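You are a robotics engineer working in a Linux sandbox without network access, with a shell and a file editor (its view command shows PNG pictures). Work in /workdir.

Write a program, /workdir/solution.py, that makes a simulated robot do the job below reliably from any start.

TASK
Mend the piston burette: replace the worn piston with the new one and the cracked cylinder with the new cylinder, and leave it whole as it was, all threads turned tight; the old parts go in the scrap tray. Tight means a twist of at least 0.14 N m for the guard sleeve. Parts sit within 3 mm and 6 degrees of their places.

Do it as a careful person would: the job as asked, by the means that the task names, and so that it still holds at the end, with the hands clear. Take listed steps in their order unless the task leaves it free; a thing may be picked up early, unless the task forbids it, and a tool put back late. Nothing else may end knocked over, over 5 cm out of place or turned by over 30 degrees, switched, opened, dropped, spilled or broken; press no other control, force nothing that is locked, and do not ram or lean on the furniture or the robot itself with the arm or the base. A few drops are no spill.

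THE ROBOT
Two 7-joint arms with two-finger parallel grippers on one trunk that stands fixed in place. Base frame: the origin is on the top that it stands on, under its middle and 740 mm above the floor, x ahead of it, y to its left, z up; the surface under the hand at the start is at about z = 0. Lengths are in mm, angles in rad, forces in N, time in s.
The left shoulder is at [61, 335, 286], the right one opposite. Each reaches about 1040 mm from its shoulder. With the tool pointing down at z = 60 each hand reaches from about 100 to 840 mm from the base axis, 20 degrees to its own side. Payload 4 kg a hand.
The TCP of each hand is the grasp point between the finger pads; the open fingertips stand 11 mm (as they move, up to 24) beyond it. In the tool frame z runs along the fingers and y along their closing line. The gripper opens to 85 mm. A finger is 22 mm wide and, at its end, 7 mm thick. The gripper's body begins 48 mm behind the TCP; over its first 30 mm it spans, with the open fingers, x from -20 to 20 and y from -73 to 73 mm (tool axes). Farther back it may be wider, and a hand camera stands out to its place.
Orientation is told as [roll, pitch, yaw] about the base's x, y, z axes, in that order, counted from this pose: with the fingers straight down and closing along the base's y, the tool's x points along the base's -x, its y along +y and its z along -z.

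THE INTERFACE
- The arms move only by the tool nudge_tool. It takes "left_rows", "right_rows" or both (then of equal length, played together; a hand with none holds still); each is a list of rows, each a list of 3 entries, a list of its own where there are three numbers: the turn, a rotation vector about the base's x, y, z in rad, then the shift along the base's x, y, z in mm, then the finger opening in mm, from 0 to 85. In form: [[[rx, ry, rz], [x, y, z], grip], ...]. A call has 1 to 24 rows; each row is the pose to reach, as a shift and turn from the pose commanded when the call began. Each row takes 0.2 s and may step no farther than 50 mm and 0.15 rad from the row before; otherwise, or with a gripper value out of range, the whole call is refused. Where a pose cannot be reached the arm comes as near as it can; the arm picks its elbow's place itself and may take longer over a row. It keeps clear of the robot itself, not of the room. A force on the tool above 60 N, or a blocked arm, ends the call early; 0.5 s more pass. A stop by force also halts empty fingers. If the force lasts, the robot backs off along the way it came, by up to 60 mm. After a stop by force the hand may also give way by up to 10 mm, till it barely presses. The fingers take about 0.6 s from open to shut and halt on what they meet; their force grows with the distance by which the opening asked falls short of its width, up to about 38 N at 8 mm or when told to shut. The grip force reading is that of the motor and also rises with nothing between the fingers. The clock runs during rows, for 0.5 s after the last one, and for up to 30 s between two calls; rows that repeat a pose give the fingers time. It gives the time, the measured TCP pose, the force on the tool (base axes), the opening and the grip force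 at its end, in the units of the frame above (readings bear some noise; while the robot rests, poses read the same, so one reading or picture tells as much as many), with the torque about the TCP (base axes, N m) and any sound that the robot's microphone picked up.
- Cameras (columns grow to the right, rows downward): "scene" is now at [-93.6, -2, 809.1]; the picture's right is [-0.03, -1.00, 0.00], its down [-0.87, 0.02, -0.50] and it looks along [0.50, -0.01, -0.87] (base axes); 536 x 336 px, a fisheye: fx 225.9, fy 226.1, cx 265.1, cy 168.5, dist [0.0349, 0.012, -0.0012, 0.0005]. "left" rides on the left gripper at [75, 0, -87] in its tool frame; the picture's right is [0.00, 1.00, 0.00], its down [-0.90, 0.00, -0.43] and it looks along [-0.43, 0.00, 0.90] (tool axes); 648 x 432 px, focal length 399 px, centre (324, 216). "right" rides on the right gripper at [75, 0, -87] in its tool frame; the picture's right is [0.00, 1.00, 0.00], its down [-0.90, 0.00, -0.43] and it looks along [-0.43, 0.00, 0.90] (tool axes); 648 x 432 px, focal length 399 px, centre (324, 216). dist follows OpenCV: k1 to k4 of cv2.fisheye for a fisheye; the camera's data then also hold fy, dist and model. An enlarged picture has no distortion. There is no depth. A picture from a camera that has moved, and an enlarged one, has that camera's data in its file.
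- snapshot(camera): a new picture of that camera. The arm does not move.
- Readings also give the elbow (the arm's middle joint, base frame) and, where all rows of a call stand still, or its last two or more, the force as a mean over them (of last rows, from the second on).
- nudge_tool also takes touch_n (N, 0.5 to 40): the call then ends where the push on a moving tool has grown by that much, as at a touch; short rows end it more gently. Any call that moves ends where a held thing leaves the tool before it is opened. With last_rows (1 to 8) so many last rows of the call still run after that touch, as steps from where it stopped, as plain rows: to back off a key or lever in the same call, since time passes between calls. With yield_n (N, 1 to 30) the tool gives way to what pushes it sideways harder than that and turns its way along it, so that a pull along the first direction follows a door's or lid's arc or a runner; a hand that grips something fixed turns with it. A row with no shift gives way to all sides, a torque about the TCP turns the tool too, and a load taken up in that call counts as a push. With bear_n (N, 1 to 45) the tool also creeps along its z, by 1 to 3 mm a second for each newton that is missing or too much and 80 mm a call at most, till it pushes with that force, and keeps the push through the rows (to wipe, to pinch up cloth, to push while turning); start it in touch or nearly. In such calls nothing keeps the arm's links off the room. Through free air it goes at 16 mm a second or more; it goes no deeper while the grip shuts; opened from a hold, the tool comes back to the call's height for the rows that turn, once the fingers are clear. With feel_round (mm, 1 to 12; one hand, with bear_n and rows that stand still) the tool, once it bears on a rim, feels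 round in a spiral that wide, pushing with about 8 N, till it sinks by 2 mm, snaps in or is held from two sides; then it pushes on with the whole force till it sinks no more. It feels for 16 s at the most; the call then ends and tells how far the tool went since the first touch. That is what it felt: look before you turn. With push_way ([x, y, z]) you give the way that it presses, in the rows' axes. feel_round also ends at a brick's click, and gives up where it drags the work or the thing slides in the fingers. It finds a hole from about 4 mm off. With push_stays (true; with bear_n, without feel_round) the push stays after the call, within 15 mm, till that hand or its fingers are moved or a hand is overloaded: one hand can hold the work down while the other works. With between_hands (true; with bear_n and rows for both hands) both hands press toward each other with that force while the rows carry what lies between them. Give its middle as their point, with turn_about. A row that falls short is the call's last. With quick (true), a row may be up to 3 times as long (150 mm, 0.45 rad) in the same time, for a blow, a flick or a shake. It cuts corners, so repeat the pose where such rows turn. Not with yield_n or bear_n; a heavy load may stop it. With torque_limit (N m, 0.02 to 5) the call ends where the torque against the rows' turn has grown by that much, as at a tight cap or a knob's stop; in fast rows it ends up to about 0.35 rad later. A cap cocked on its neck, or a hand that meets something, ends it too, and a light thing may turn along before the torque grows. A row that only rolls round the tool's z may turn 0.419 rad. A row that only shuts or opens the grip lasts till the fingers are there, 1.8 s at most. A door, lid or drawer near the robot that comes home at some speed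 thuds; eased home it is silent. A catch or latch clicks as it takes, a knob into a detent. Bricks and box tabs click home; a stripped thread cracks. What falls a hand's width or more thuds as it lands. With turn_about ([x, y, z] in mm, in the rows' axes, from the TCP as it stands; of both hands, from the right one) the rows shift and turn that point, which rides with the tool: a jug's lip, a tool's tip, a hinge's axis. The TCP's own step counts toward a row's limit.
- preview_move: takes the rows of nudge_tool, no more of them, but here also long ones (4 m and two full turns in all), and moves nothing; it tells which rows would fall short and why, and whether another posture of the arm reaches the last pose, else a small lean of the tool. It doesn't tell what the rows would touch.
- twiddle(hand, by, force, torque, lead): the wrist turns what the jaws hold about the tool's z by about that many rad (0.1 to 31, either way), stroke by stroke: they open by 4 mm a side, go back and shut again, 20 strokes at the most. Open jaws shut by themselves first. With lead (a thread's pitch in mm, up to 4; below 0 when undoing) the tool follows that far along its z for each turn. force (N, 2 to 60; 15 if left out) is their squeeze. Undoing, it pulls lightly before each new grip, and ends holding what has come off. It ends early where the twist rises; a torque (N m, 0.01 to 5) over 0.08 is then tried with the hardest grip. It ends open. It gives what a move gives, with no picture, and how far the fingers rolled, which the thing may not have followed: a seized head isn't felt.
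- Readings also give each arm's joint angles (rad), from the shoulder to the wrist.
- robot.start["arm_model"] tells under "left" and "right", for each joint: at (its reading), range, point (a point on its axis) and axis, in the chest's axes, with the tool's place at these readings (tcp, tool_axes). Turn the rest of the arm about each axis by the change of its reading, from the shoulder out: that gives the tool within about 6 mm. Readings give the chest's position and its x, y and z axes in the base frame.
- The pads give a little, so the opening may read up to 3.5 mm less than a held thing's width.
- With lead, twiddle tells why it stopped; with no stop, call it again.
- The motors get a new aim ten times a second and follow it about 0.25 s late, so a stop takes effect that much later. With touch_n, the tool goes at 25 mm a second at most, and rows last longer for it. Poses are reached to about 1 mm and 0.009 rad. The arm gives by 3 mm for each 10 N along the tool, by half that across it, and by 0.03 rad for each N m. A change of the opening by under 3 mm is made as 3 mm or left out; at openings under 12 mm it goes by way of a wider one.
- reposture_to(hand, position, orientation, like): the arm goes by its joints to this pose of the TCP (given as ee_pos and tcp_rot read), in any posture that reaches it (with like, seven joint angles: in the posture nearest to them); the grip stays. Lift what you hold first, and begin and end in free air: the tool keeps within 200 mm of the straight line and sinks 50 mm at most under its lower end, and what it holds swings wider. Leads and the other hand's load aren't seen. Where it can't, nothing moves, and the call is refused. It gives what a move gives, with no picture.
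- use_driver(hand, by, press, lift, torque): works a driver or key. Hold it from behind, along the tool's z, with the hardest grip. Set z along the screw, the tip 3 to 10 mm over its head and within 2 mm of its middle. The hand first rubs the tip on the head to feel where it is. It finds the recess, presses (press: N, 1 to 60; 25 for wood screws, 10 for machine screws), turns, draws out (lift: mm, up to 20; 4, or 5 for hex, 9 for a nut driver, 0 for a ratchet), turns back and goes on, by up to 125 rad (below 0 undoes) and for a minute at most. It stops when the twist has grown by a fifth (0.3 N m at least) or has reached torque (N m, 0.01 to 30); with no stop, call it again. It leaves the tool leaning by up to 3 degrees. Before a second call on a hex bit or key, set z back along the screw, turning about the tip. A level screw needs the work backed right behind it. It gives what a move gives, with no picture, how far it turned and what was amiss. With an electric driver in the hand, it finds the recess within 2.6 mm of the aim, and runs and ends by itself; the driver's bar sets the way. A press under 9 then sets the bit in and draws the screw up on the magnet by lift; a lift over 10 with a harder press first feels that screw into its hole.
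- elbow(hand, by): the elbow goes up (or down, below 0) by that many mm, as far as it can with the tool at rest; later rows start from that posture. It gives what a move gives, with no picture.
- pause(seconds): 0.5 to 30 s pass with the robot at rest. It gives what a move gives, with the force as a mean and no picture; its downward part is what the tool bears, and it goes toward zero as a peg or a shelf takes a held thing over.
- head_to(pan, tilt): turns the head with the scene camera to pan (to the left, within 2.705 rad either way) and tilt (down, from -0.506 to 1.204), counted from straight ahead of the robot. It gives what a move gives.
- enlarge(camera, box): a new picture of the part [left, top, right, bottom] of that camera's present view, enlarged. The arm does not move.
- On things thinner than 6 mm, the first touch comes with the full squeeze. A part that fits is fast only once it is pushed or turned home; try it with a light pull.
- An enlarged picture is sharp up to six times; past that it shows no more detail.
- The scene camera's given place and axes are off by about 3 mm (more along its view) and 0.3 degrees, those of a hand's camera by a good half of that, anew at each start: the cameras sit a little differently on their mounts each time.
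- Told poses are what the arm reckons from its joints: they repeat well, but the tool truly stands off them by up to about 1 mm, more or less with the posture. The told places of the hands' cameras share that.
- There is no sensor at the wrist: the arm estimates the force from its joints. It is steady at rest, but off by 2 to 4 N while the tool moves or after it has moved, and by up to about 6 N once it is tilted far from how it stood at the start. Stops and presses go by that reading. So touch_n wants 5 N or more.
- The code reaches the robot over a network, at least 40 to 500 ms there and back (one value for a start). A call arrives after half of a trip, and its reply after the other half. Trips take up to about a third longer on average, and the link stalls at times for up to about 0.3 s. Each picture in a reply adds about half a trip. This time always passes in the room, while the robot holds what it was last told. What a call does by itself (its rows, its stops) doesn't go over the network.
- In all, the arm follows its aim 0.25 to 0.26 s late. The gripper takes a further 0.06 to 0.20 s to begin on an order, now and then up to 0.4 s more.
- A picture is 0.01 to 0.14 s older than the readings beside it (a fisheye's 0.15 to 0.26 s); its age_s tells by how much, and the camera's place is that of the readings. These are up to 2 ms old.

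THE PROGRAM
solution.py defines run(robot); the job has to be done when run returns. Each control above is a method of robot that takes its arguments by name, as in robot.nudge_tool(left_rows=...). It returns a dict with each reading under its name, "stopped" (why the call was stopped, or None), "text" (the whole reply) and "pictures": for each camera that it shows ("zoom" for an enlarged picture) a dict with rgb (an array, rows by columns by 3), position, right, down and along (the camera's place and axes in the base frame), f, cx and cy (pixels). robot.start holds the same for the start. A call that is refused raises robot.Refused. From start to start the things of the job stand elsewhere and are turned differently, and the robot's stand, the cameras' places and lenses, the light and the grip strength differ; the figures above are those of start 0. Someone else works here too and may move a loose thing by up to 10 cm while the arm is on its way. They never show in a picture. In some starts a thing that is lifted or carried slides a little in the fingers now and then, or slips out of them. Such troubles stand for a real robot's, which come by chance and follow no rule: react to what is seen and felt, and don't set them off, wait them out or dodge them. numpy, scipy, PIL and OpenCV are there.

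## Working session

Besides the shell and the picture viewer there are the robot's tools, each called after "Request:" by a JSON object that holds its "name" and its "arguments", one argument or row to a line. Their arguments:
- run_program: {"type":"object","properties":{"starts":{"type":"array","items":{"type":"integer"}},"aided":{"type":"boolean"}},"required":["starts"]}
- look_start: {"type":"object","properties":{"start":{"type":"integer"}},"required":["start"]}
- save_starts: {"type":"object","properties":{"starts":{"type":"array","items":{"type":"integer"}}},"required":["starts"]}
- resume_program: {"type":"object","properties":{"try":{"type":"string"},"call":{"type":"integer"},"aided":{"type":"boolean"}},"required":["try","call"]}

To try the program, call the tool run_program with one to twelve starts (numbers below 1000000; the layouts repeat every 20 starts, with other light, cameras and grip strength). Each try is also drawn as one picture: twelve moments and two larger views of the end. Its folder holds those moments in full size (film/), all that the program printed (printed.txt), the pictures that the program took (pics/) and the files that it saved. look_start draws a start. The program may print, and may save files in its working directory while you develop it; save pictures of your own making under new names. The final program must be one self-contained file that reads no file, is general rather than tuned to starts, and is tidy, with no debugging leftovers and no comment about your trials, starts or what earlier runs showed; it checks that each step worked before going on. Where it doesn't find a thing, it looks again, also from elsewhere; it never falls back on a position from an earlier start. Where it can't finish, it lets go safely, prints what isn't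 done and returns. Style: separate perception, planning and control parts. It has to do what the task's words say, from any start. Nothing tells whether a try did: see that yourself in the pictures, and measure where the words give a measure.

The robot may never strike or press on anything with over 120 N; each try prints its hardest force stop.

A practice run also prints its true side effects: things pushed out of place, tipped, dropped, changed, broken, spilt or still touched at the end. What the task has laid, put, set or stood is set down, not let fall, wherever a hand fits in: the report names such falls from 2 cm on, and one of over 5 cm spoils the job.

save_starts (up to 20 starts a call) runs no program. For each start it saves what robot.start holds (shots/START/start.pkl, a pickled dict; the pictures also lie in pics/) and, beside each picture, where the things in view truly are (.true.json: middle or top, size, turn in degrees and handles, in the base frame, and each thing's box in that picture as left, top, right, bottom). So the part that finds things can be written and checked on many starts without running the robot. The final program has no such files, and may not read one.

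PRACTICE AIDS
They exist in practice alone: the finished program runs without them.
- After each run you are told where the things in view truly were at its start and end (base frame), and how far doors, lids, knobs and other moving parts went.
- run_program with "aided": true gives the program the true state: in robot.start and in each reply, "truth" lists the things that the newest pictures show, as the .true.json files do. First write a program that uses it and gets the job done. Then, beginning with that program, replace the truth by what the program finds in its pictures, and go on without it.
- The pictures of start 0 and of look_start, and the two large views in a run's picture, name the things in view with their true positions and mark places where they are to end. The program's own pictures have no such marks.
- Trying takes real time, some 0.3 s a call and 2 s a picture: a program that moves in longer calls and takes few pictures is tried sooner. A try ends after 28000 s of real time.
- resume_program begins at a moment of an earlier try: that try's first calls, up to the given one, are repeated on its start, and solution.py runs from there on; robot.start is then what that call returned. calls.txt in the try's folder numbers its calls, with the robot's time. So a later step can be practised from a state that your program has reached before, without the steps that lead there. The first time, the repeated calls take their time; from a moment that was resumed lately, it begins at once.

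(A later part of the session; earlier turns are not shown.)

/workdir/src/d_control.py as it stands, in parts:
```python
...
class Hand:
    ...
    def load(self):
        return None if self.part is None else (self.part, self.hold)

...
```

```bash
cd /workdir && cat > dev/proof.py <<'E'
import sys,glob,json,numpy as np
from PIL import Image,ImageDraw
runs=sorted(glob.glob(f'/workdir/runs/{sys.argv[1]}_*'))
rows=[]
for r in runs:
    calls=[l.split()[-1] for l in open(r+'/calls.txt') if l.strip()]
    zooms=sorted(glob.glob(r+'/pics/*_zoom.png'))
    idx=[i for i,c in enumerate(calls) if c=='enlarge']
    assert len(idx)==len(zooms),(r,len(idx),len(zooms))
    pick=[z for i,z in zip(idx,zooms) if calls[i+1]=='preview_move' and calls[i-1]=='nudge_tool' and calls[i-2]=='nudge_tool' and calls[i-3]=='nudge_tool']
    rows.append((r[-3:],pick[-10:]))
W,H=190,127
for part,(a,b) in enumerate(((0,5),(5,10))):
    im=Image.new('RGB',(10*W,5*H));d=ImageDraw.Draw(im)
    for y,(n,p) in enumerate(rows[a:b]):
        for x,z in enumerate(p):
            im.paste(Image.open(z).convert('RGB').resize((W,H)),(x*W,y*H));d.text((x*W+2,y*H+2),n+':'+z[-12:-9],fill='yellow')
    im.save(f'/workdir/dev/proof{part}.png')
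E
python3 dev/proof.py 052
```

```text
(no output)
```

View /workdir/dev/proof0.png

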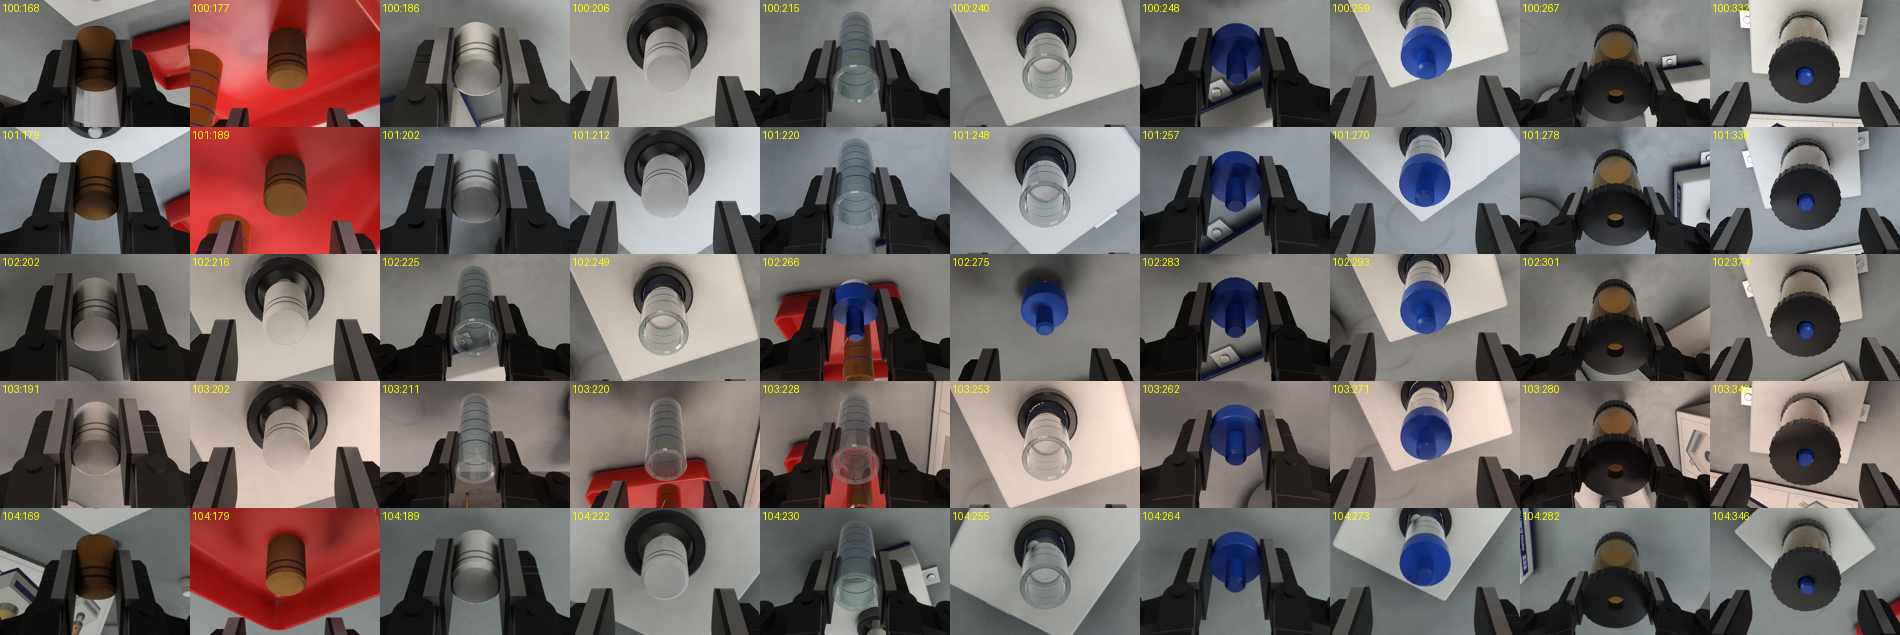

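View /workdir/dev/proof1.png

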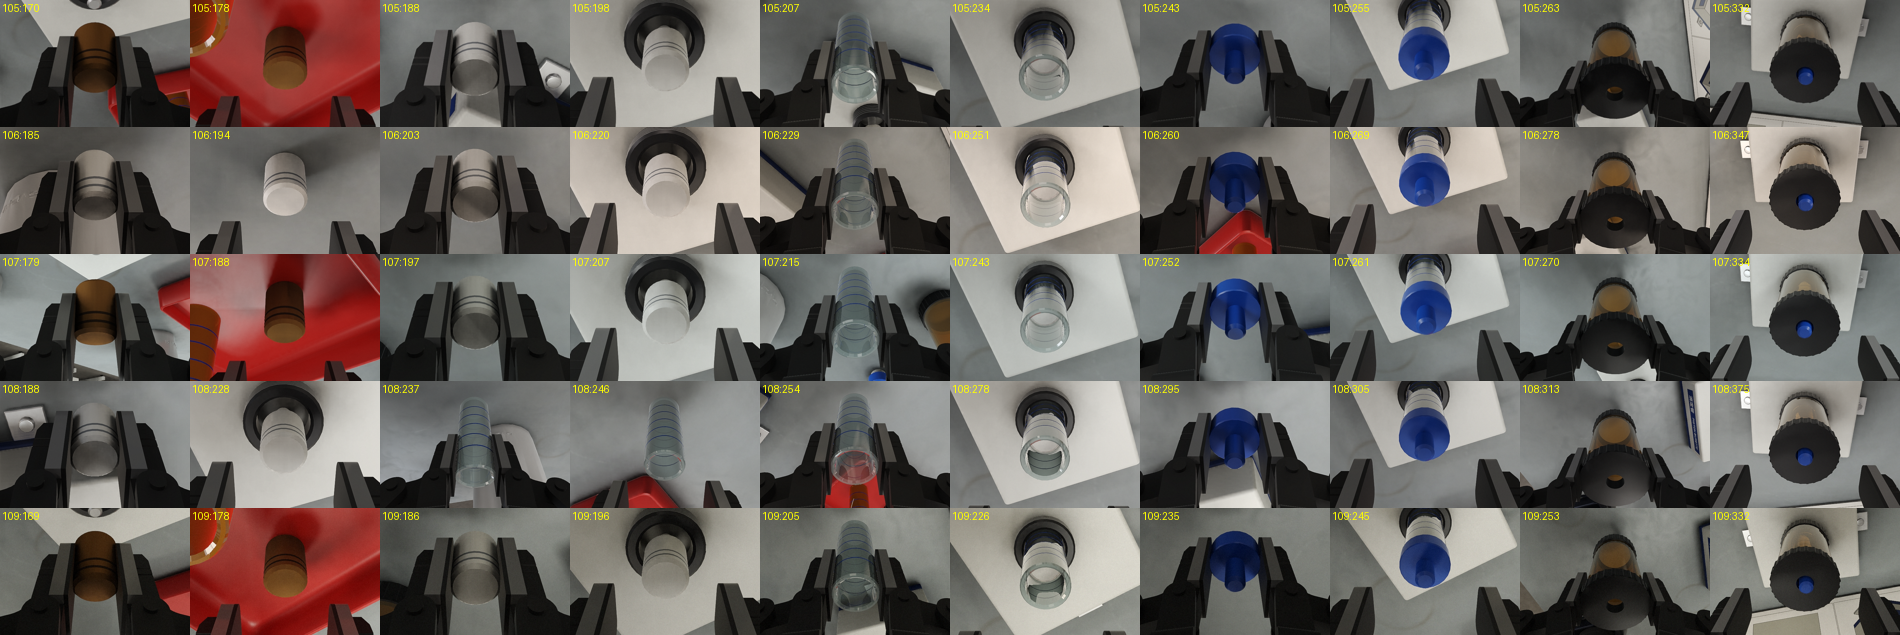

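```bash
cd /workdir && python3 - <<'E'
import glob
from PIL import Image,ImageDraw
W,H=190,127
im=Image.new('RGB',(10*W,4*H));d=ImageDraw.Draw(im)
for y,(n,lo,hi) in enumerate(((102,137,193),(103,130,186),(106,125,180),(108,125,184))):
    p=[z for z in sorted(glob.glob(f'runs/052_start{n}/pics/*_zoom.png')) if lo<=int(z[-12:-9])<=hi]
    p=p[:10] if n==102 else p[-10:]
    for x,z in enumerate(p):
        im.paste(Image.open(z).convert('RGB').resize((W,H)),(x*W,y*H));d.text((x*W+2,y*H+2),f'{n}:'+z[-12:-9],fill='yellow')
im.save('dev/proof2.png')
E
sed -n 112,150p runs/052_start102/calls.txt | tr '\n' ';'; python3 - <<'E'
import json
for n in (137,140,153,156,165): print(n,json.load(open(f'/workdir/runs/052_start102/pics/{n}_zoom.json'))['position'])
E
```

```text
112 249.2 s nudge_tool;113 249.2 s enlarge;114 250.2 s nudge_tool;115 253.3 s nudge_tool;116 254.7 s nudge_tool;117 258.4 s nudge_tool;118 262.2 s nudge_tool;119 264.2 s nudge_tool;120 265.6 s nudge_tool;121 265.7 s preview_move;122 270.5 s nudge_tool;123 272.0 s nudge_tool;124 272.1 s enlarge;125 272.8 s preview_move;126 277.5 s nudge_tool;127 277.6 s enlarge;128 278.6 s nudge_tool;129 281.6 s nudge_tool;130 283.1 s nudge_tool;131 287.0 s nudge_tool;132 290.8 s nudge_tool;133 293.3 s nudge_tool;134 294.3 s nudge_tool;135 294.4 s enlarge;136 295.0 s preview_move;137 297.8 s nudge_tool;138 297.8 s enlarge;139 300.7 s nudge_tool;140 303.7 s nudge_tool;141 304.9 s nudge_tool;142 306.2 s nudge_tool;143 306.3 s enlarge;144 307.7 s preview_move;145 310.2 s nudge_tool;146 310.3 s enlarge;147 311.3 s nudge_tool;148 313.6 s nudge_tool;149 315.4 s nudge_tool;150 317.2 s nudge_tool;137 [349.3, -4.4, 166.6]
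140 [191.2, 141.1, 230.7]
153 [356.0, -61.8, 197.3]
156 [191.7, 141.4, 234.5]
165 [191.0, 141.5, 234.7]
```

View /workdir/dev/proof2.png

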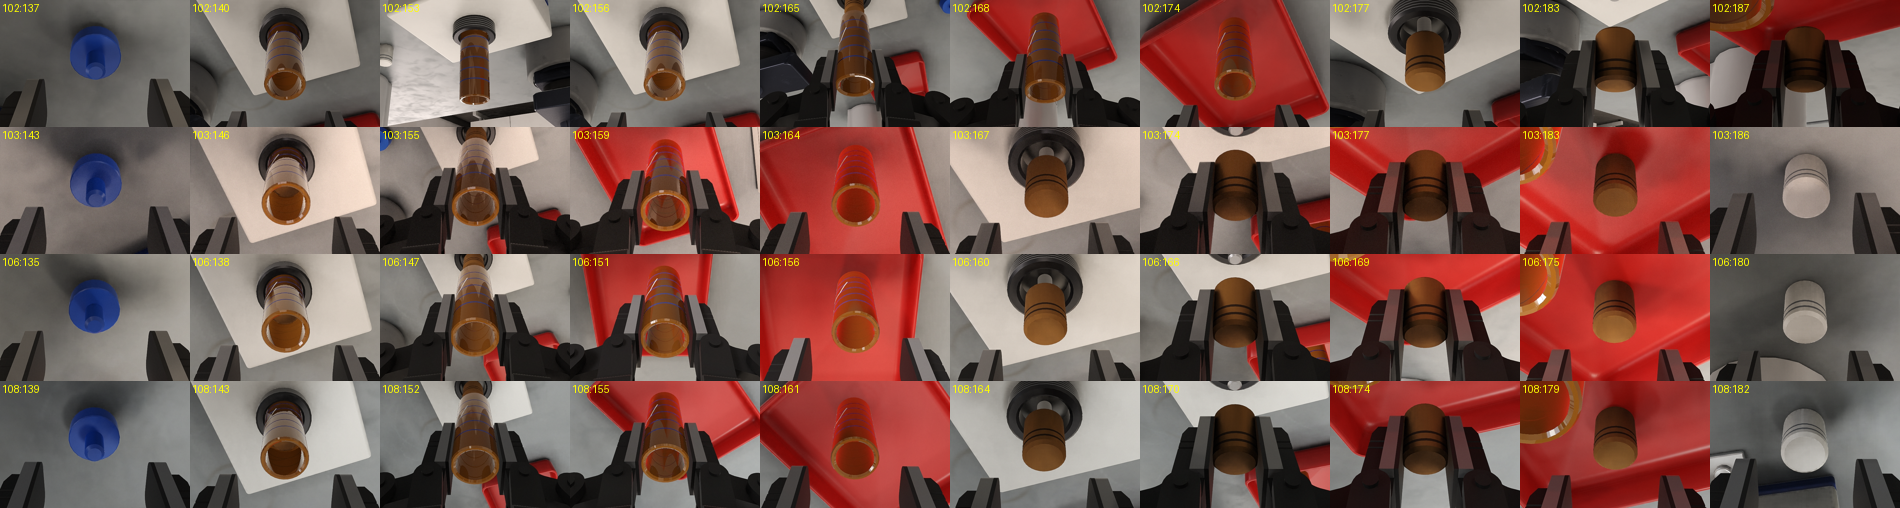

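Request:
{"name": "run_program", "arguments": {
  "starts": [110,111,112,113,114,115,116,117,118,119]
}}

```text
start 110: the program ran to its end; ended at 656 s after 331 calls; force stops 0; side effects: none; picture: runs/053_start110/film.png
truly, at the start (base frame, mm): new cylinder middle [29.0, 247.0, 35.0], turned -148.0 degrees; guard sleeve middle [158.0, 150.0, 92.0], turned -90.0 degrees; scrap top [168.0, -100.0, 4.0], turned -90.0 degrees; burette leaflet middle [447.0, 125.0, 133.0], turned -76.0 degrees; scrap tray middle [168.0, -100.0, 14.0], turned -90.0 degrees
truly, at the end (base frame, mm): valve head middle [158.0, 150.0, 125.0], turned -80.0 degrees; guard sleeve middle [158.0, 150.0, 92.0], turned 145.0 degrees; cracked cylinder middle [167.0, -75.0, 39.0], turned -100.0 degrees; scrap top [168.0, -100.0, 4.0], turned -90.0 degrees
The burette is mended.

start 111: the program ran to its end; ended at 650 s after 289 calls; force stops 0; side effects: none; picture: runs/053_start111/film.png
truly, at the start (base frame, mm): new piston middle [364.0, 244.0, 13.0], turned -164.0 degrees; new cylinder middle [205.0, 361.0, 35.0], turned -41.0 degrees; guard sleeve middle [208.0, 150.0, 92.0], turned -90.0 degrees; scrap top [218.0, -100.0, 4.0], turned -90.0 degrees; burette leaflet middle [544.0, 215.0, 133.0], turned -82.0 degrees; scrap tray middle [218.0, -100.0, 14.0], turned -90.0 degrees
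truly, at the end (base frame, mm): new piston middle [208.0, 150.0, 74.0], turned -124.0 degrees; valve head middle [208.0, 150.0, 125.0], turned -71.0 degrees; guard sleeve middle [208.0, 150.0, 92.0], turned 149.0 degrees; cracked cylinder middle [215.0, -74.0, 39.0], turned -101.0 degrees; scrap top [218.0, -100.0, 4.0], turned -90.0 degrees
The burette is mended.

start 112: the program ran to its end; ended at 583 s after 287 calls; force stops 0; side effects: none; picture: runs/053_start112/film.png
truly, at the start (base frame, mm): new piston middle [386.0, 218.0, 13.0], turned -88.0 degrees; new cylinder middle [184.0, 208.0, 35.0], turned 137.0 degrees; guard sleeve middle [258.0, 50.0, 92.0], turned -90.0 degrees; scrap top [268.0, -200.0, 4.0], turned -90.0 degrees; burette leaflet middle [557.0, 57.0, 133.0], turned -79.0 degrees; scrap tray middle [268.0, -200.0, 14.0], turned -90.0 degrees
truly, at the end (base frame, mm): new piston middle [258.0, 50.0, 74.0], turned -69.0 degrees; valve head middle [258.0, 50.0, 125.0], turned -110.0 degrees; guard sleeve middle [258.0, 50.0, 92.0], turned 150.0 degrees; cracked cylinder middle [285.0, -172.0, 39.0], turned -133.0 degrees; scrap top [268.0, -200.0, 4.0], turned -90.0 degrees
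The burette is mended.

start 113: the program ran to its end; ended at 808 s after 402 calls; force stops 0; side effects: none; picture: runs/053_start113/film.png
truly, at the start (base frame, mm): new cylinder middle [246.0, 268.0, 35.0], turned 155.0 degrees; guard sleeve middle [158.0, 200.0, 92.0], turned -90.0 degrees; scrap top [168.0, -50.0, 4.0], turned -90.0 degrees; burette leaflet middle [448.0, 133.0, 133.0], turned -71.0 degrees; scrap tray middle [168.0, -50.0, 14.0], turned -90.0 degrees
truly, at the end (base frame, mm): valve head middle [158.0, 201.0, 125.0], turned -90.0 degrees; guard sleeve middle [158.0, 200.0, 92.0], turned -89.0 degrees; cracked cylinder middle [166.0, -26.0, 39.0], turned -90.0 degrees; scrap top [168.0, -50.0, 4.0], turned -90.0 degrees
The burette is mended.

start 114: the program ran to its end; ended at 582 s after 284 calls; force stops 0; side effects: none; picture: runs/053_start114/film.png
truly, at the start (base frame, mm): new cylinder middle [226.0, 225.0, 35.0], turned -118.0 degrees; guard sleeve middle [208.0, 0.0, 92.0], turned -90.0 degrees; scrap top [218.0, -250.0, 4.0], turned -90.0 degrees; burette leaflet middle [498.0, -70.0, 133.0], turned -91.0 degrees; scrap tray middle [218.0, -250.0, 14.0], turned -90.0 degrees
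truly, at the end (base frame, mm): valve head middle [208.0, 0.0, 125.0], turned -100.0 degrees; guard sleeve middle [208.0, 0.0, 92.0], turned 156.0 degrees; cracked cylinder middle [234.0, -220.0, 39.0], turned -130.0 degrees; scrap top [218.0, -250.0, 4.0], turned -90.0 degrees
The burette is mended.

start 115: the program ran to its end; ended at 608 s after 293 calls; force stops 0; side effects: none; picture: runs/053_start115/film.png
truly, at the start (base frame, mm): new piston middle [367.0, 246.0, 13.0], turned -126.0 degrees; new cylinder middle [240.0, 11.0, 35.0], turned 85.0 degrees; guard sleeve middle [308.0, 0.0, 92.0], turned -90.0 degrees; scrap top [318.0, -250.0, 4.0], turned -90.0 degrees; burette leaflet middle [590.0, -18.0, 133.0], turned -82.0 degrees; scrap tray middle [318.0, -250.0, 14.0], turned -90.0 degrees
truly, at the end (base frame, mm): new piston middle [308.0, 0.0, 74.0], turned -158.0 degrees; valve head middle [308.0, 0.0, 125.0], turned -91.0 degrees; guard sleeve middle [308.0, 0.0, 92.0], turned 149.0 degrees; cracked cylinder middle [333.0, -223.0, 39.0], turned -130.0 degrees; scrap top [318.0, -250.0, 4.0], turned -90.0 degrees
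The burette is mended.

start 116: the program ran to its end; ended at 566 s after 283 calls; force stops 0; side effects: none; picture: runs/053_start116/film.png
truly, at the start (base frame, mm): new piston middle [227.0, 100.0, 13.0], turned -40.0 degrees; new cylinder middle [333.0, 212.0, 35.0], turned 71.0 degrees; guard sleeve middle [308.0, 0.0, 92.0], turned -90.0 degrees; scrap top [318.0, -250.0, 4.0], turned -90.0 degrees; burette leaflet middle [549.0, 1.0, 133.0], turned -84.0 degrees; scrap tray middle [318.0, -250.0, 14.0], turned -90.0 degrees
truly, at the end (base frame, mm): new cylinder middle [308.0, 0.0, 80.0], turned 62.0 degrees; valve head middle [308.0, 0.0, 125.0], turned -100.0 degrees; guard sleeve middle [308.0, 0.0, 92.0], turned 149.0 degrees; cracked cylinder middle [334.0, -222.0, 39.0], turned -150.0 degrees; scrap top [318.0, -250.0, 4.0], turned -90.0 degrees
The burette is mended.

start 117: the program ran to its end; ended at 657 s after 314 calls; force stops 0; side effects: none; picture: runs/053_start117/film.png
truly, at the start (base frame, mm): new cylinder middle [245.0, 404.0, 35.0], turned -52.0 degrees; guard sleeve middle [208.0, 150.0, 92.0], turned -90.0 degrees; scrap top [218.0, -100.0, 4.0], turned -90.0 degrees; burette leaflet middle [466.0, 273.0, 133.0], turned -74.0 degrees; scrap tray middle [218.0, -100.0, 14.0], turned -90.0 degrees
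truly, at the end (base frame, mm): valve head middle [208.0, 151.0, 125.0], turned -100.0 degrees; guard sleeve middle [208.0, 150.0, 92.0], turned 149.0 degrees; cracked cylinder middle [214.0, -74.0, 39.0], turned -100.0 degrees; scrap top [218.0, -100.0, 4.0], turned -90.0 degrees
The burette is mended.

start 118: the program ran to its end; ended at 645 s after 323 calls; force stops 0; side effects: none; picture: runs/053_start118/film.png
truly, at the start (base frame, mm): new piston middle [316.0, -62.0, 13.0], turned -9.0 degrees; new cylinder middle [243.0, 266.0, 35.0], turned -2.0 degrees; guard sleeve middle [208.0, 0.0, 92.0], turned -90.0 degrees; scrap top [218.0, -250.0, 4.0], turned -90.0 degrees; burette leaflet middle [546.0, -47.0, 133.0], turned -79.0 degrees; scrap tray middle [218.0, -250.0, 14.0], turned -90.0 degrees
truly, at the end (base frame, mm): new piston middle [208.0, 0.0, 74.0], turned -97.0 degrees; valve head middle [208.0, 1.0, 125.0], turned -90.0 degrees; guard sleeve middle [208.0, 0.0, 92.0], turned 157.0 degrees; cracked cylinder middle [232.0, -222.0, 39.0], turned -130.0 degrees; scrap top [218.0, -250.0, 4.0], turned -90.0 degrees
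Trying again: the new piston has left the fingers.
The burette is mended.

start 119: the program ran to its end; ended at 583 s after 305 calls; force stops 0; side effects: none; picture: runs/053_start119/film.png
truly, at the start (base frame, mm): new piston middle [426.0, 66.0, 13.0], turned 9.0 degrees; new cylinder middle [553.0, 56.0, 35.0], turned 43.0 degrees; valve head middle [550.0, -42.0, 125.0], turned 0.0 degrees; guard sleeve middle [550.0, -42.0, 92.0], turned 0.0 degrees; scrap top [800.0, -32.0, 4.0], turned 0.0 degrees; burette leaflet middle [673.0, 231.0, 133.0], turned 2.0 degrees
truly, at the end (base frame, mm): new piston middle [550.0, -42.0, 74.0], turned -12.0 degrees; new cylinder middle [550.0, -42.0, 80.0], turned -7.0 degrees; valve head middle [550.0, -42.0, 125.0], turned -6.0 degrees; guard sleeve middle [550.0, -42.0, 92.0], turned -118.0 degrees; worn piston middle [828.0, -14.0, 17.0], turned -83.0 degrees; cracked cylinder middle [756.0, -49.0, 39.0], turned 110.0 degrees; scrap top [800.0, -32.0, 4.0], turned 0.0 degrees
Trying again: the valve head is not where it was.
The burette is mended.
```

View /workdir/runs/052_start102/pics/192_zoom.png

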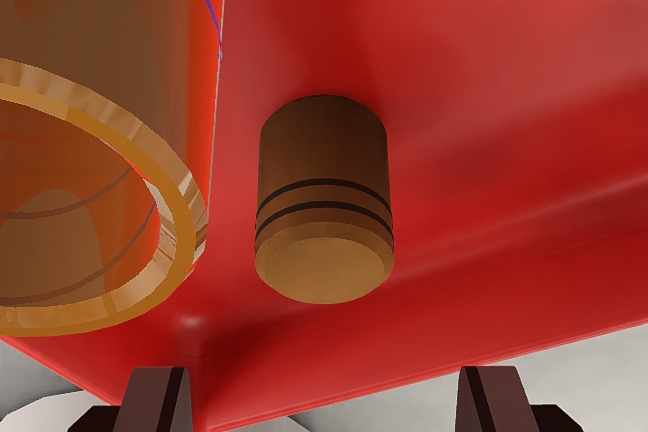

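```bash
cd /workdir && python3 - <<'E'
import glob,numpy as np
from PIL import Image,ImageDraw
W,H=135,90
runs=sorted(glob.glob('runs/053_*'))
rows=[]
for r in runs:
    calls=[l.split()[-1] for l in open(r+'/calls.txt') if l.strip()]
    zooms=sorted(glob.glob(r+'/pics/*_zoom.png'))
    idx=[i for i,c in enumerate(calls) if c=='enlarge']
    pick=[z for i,z in zip(idx,zooms) if calls[i+1]=='preview_move' and all(c=='nudge_tool' for c in calls[i-3:i])]
    rows.append((r[-3:],pick[-14:]))
im=Image.new('RGB',(14*W,10*H));d=ImageDraw.Draw(im)
for y,(n,p) in enumerate(rows):
    for x,z in enumerate(p):
        im.paste(Image.open(z).convert('RGB').resize((W,H)),(x*W,y*H));d.text((x*W+2,y*H+2),n+':'+z[-12:-9],fill='yellow')
im.save('dev/proof3.png')
W,H=237,158
p=[z for z in sorted(glob.glob('runs/053_start118/pics/*_zoom.png')) if 170<=int(z[-12:-9])<=275][:24]
im=Image.new('RGB',(8*W,3*H));d=ImageDraw.Draw(im)
for k,z in enumerate(p):
    im.paste(Image.open(z).convert('RGB').resize((W,H)),(k%8*W,k//8*H));d.text((k%8*W+2,k//8*H+2),z[-12:-9],fill='yellow')
im.save('dev/proof4.png')
E
cmp solution.py runs/053_start118/solution.py && cmp solution.py runs/052_start100/solution.py && echo "same file in all 20 tries"; awk 'length>120' solution.py | wc -l; grep -n "#" solution.py | grep -v "====\|-----" 
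```

```text
same file in all 20 tries
0
19:# Geometry
184:# The bench that the burette is clamped to, measured from the burette.
276:# Perception
769:# Planning
1152:# Control
1375:# The job
```

View /workdir/dev/proof3.png

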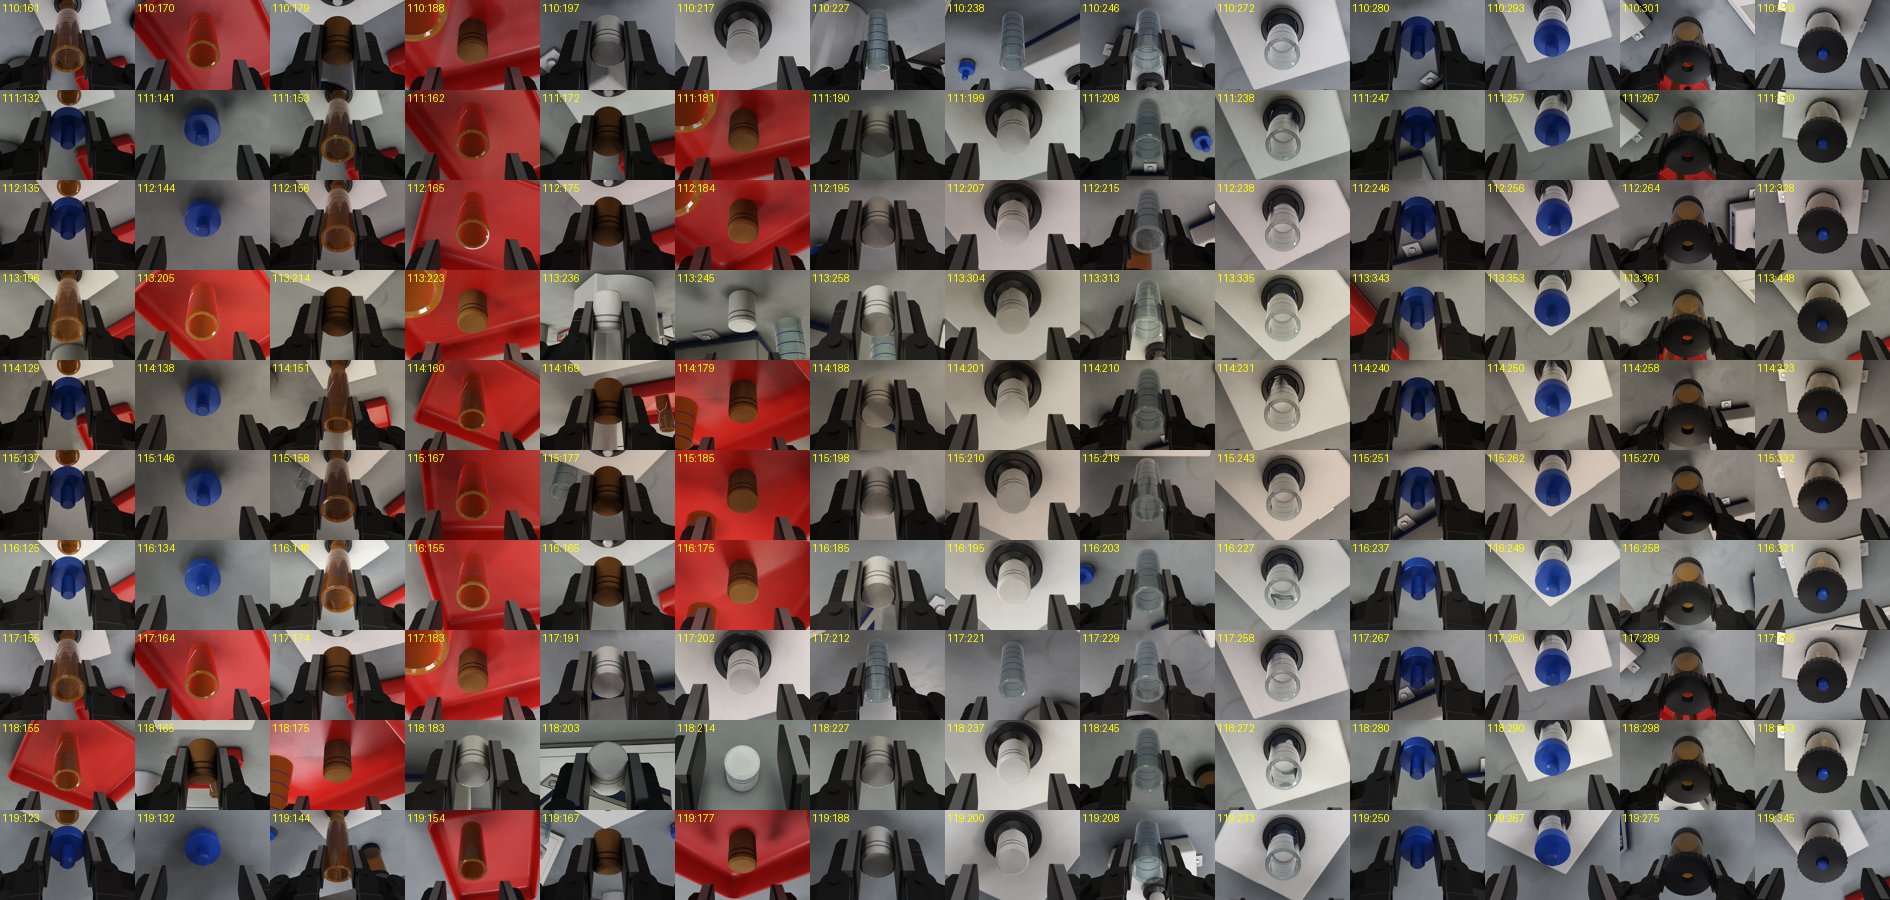

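View /workdir/dev/proof4.png

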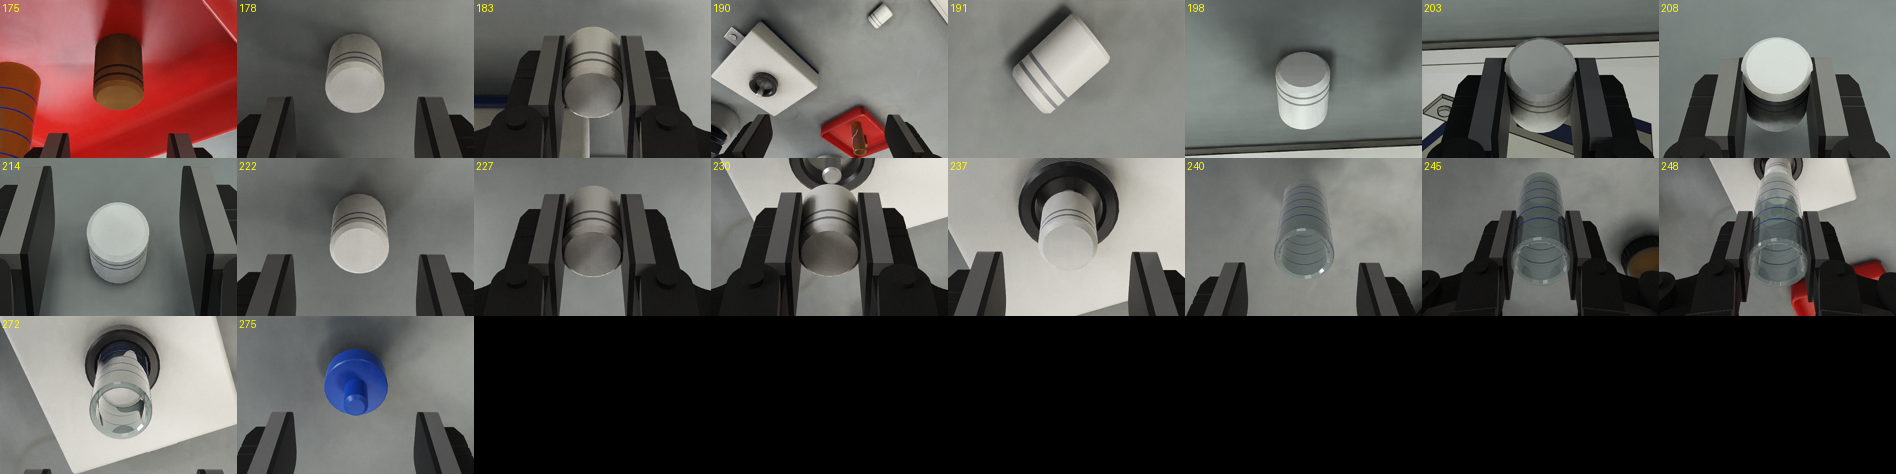

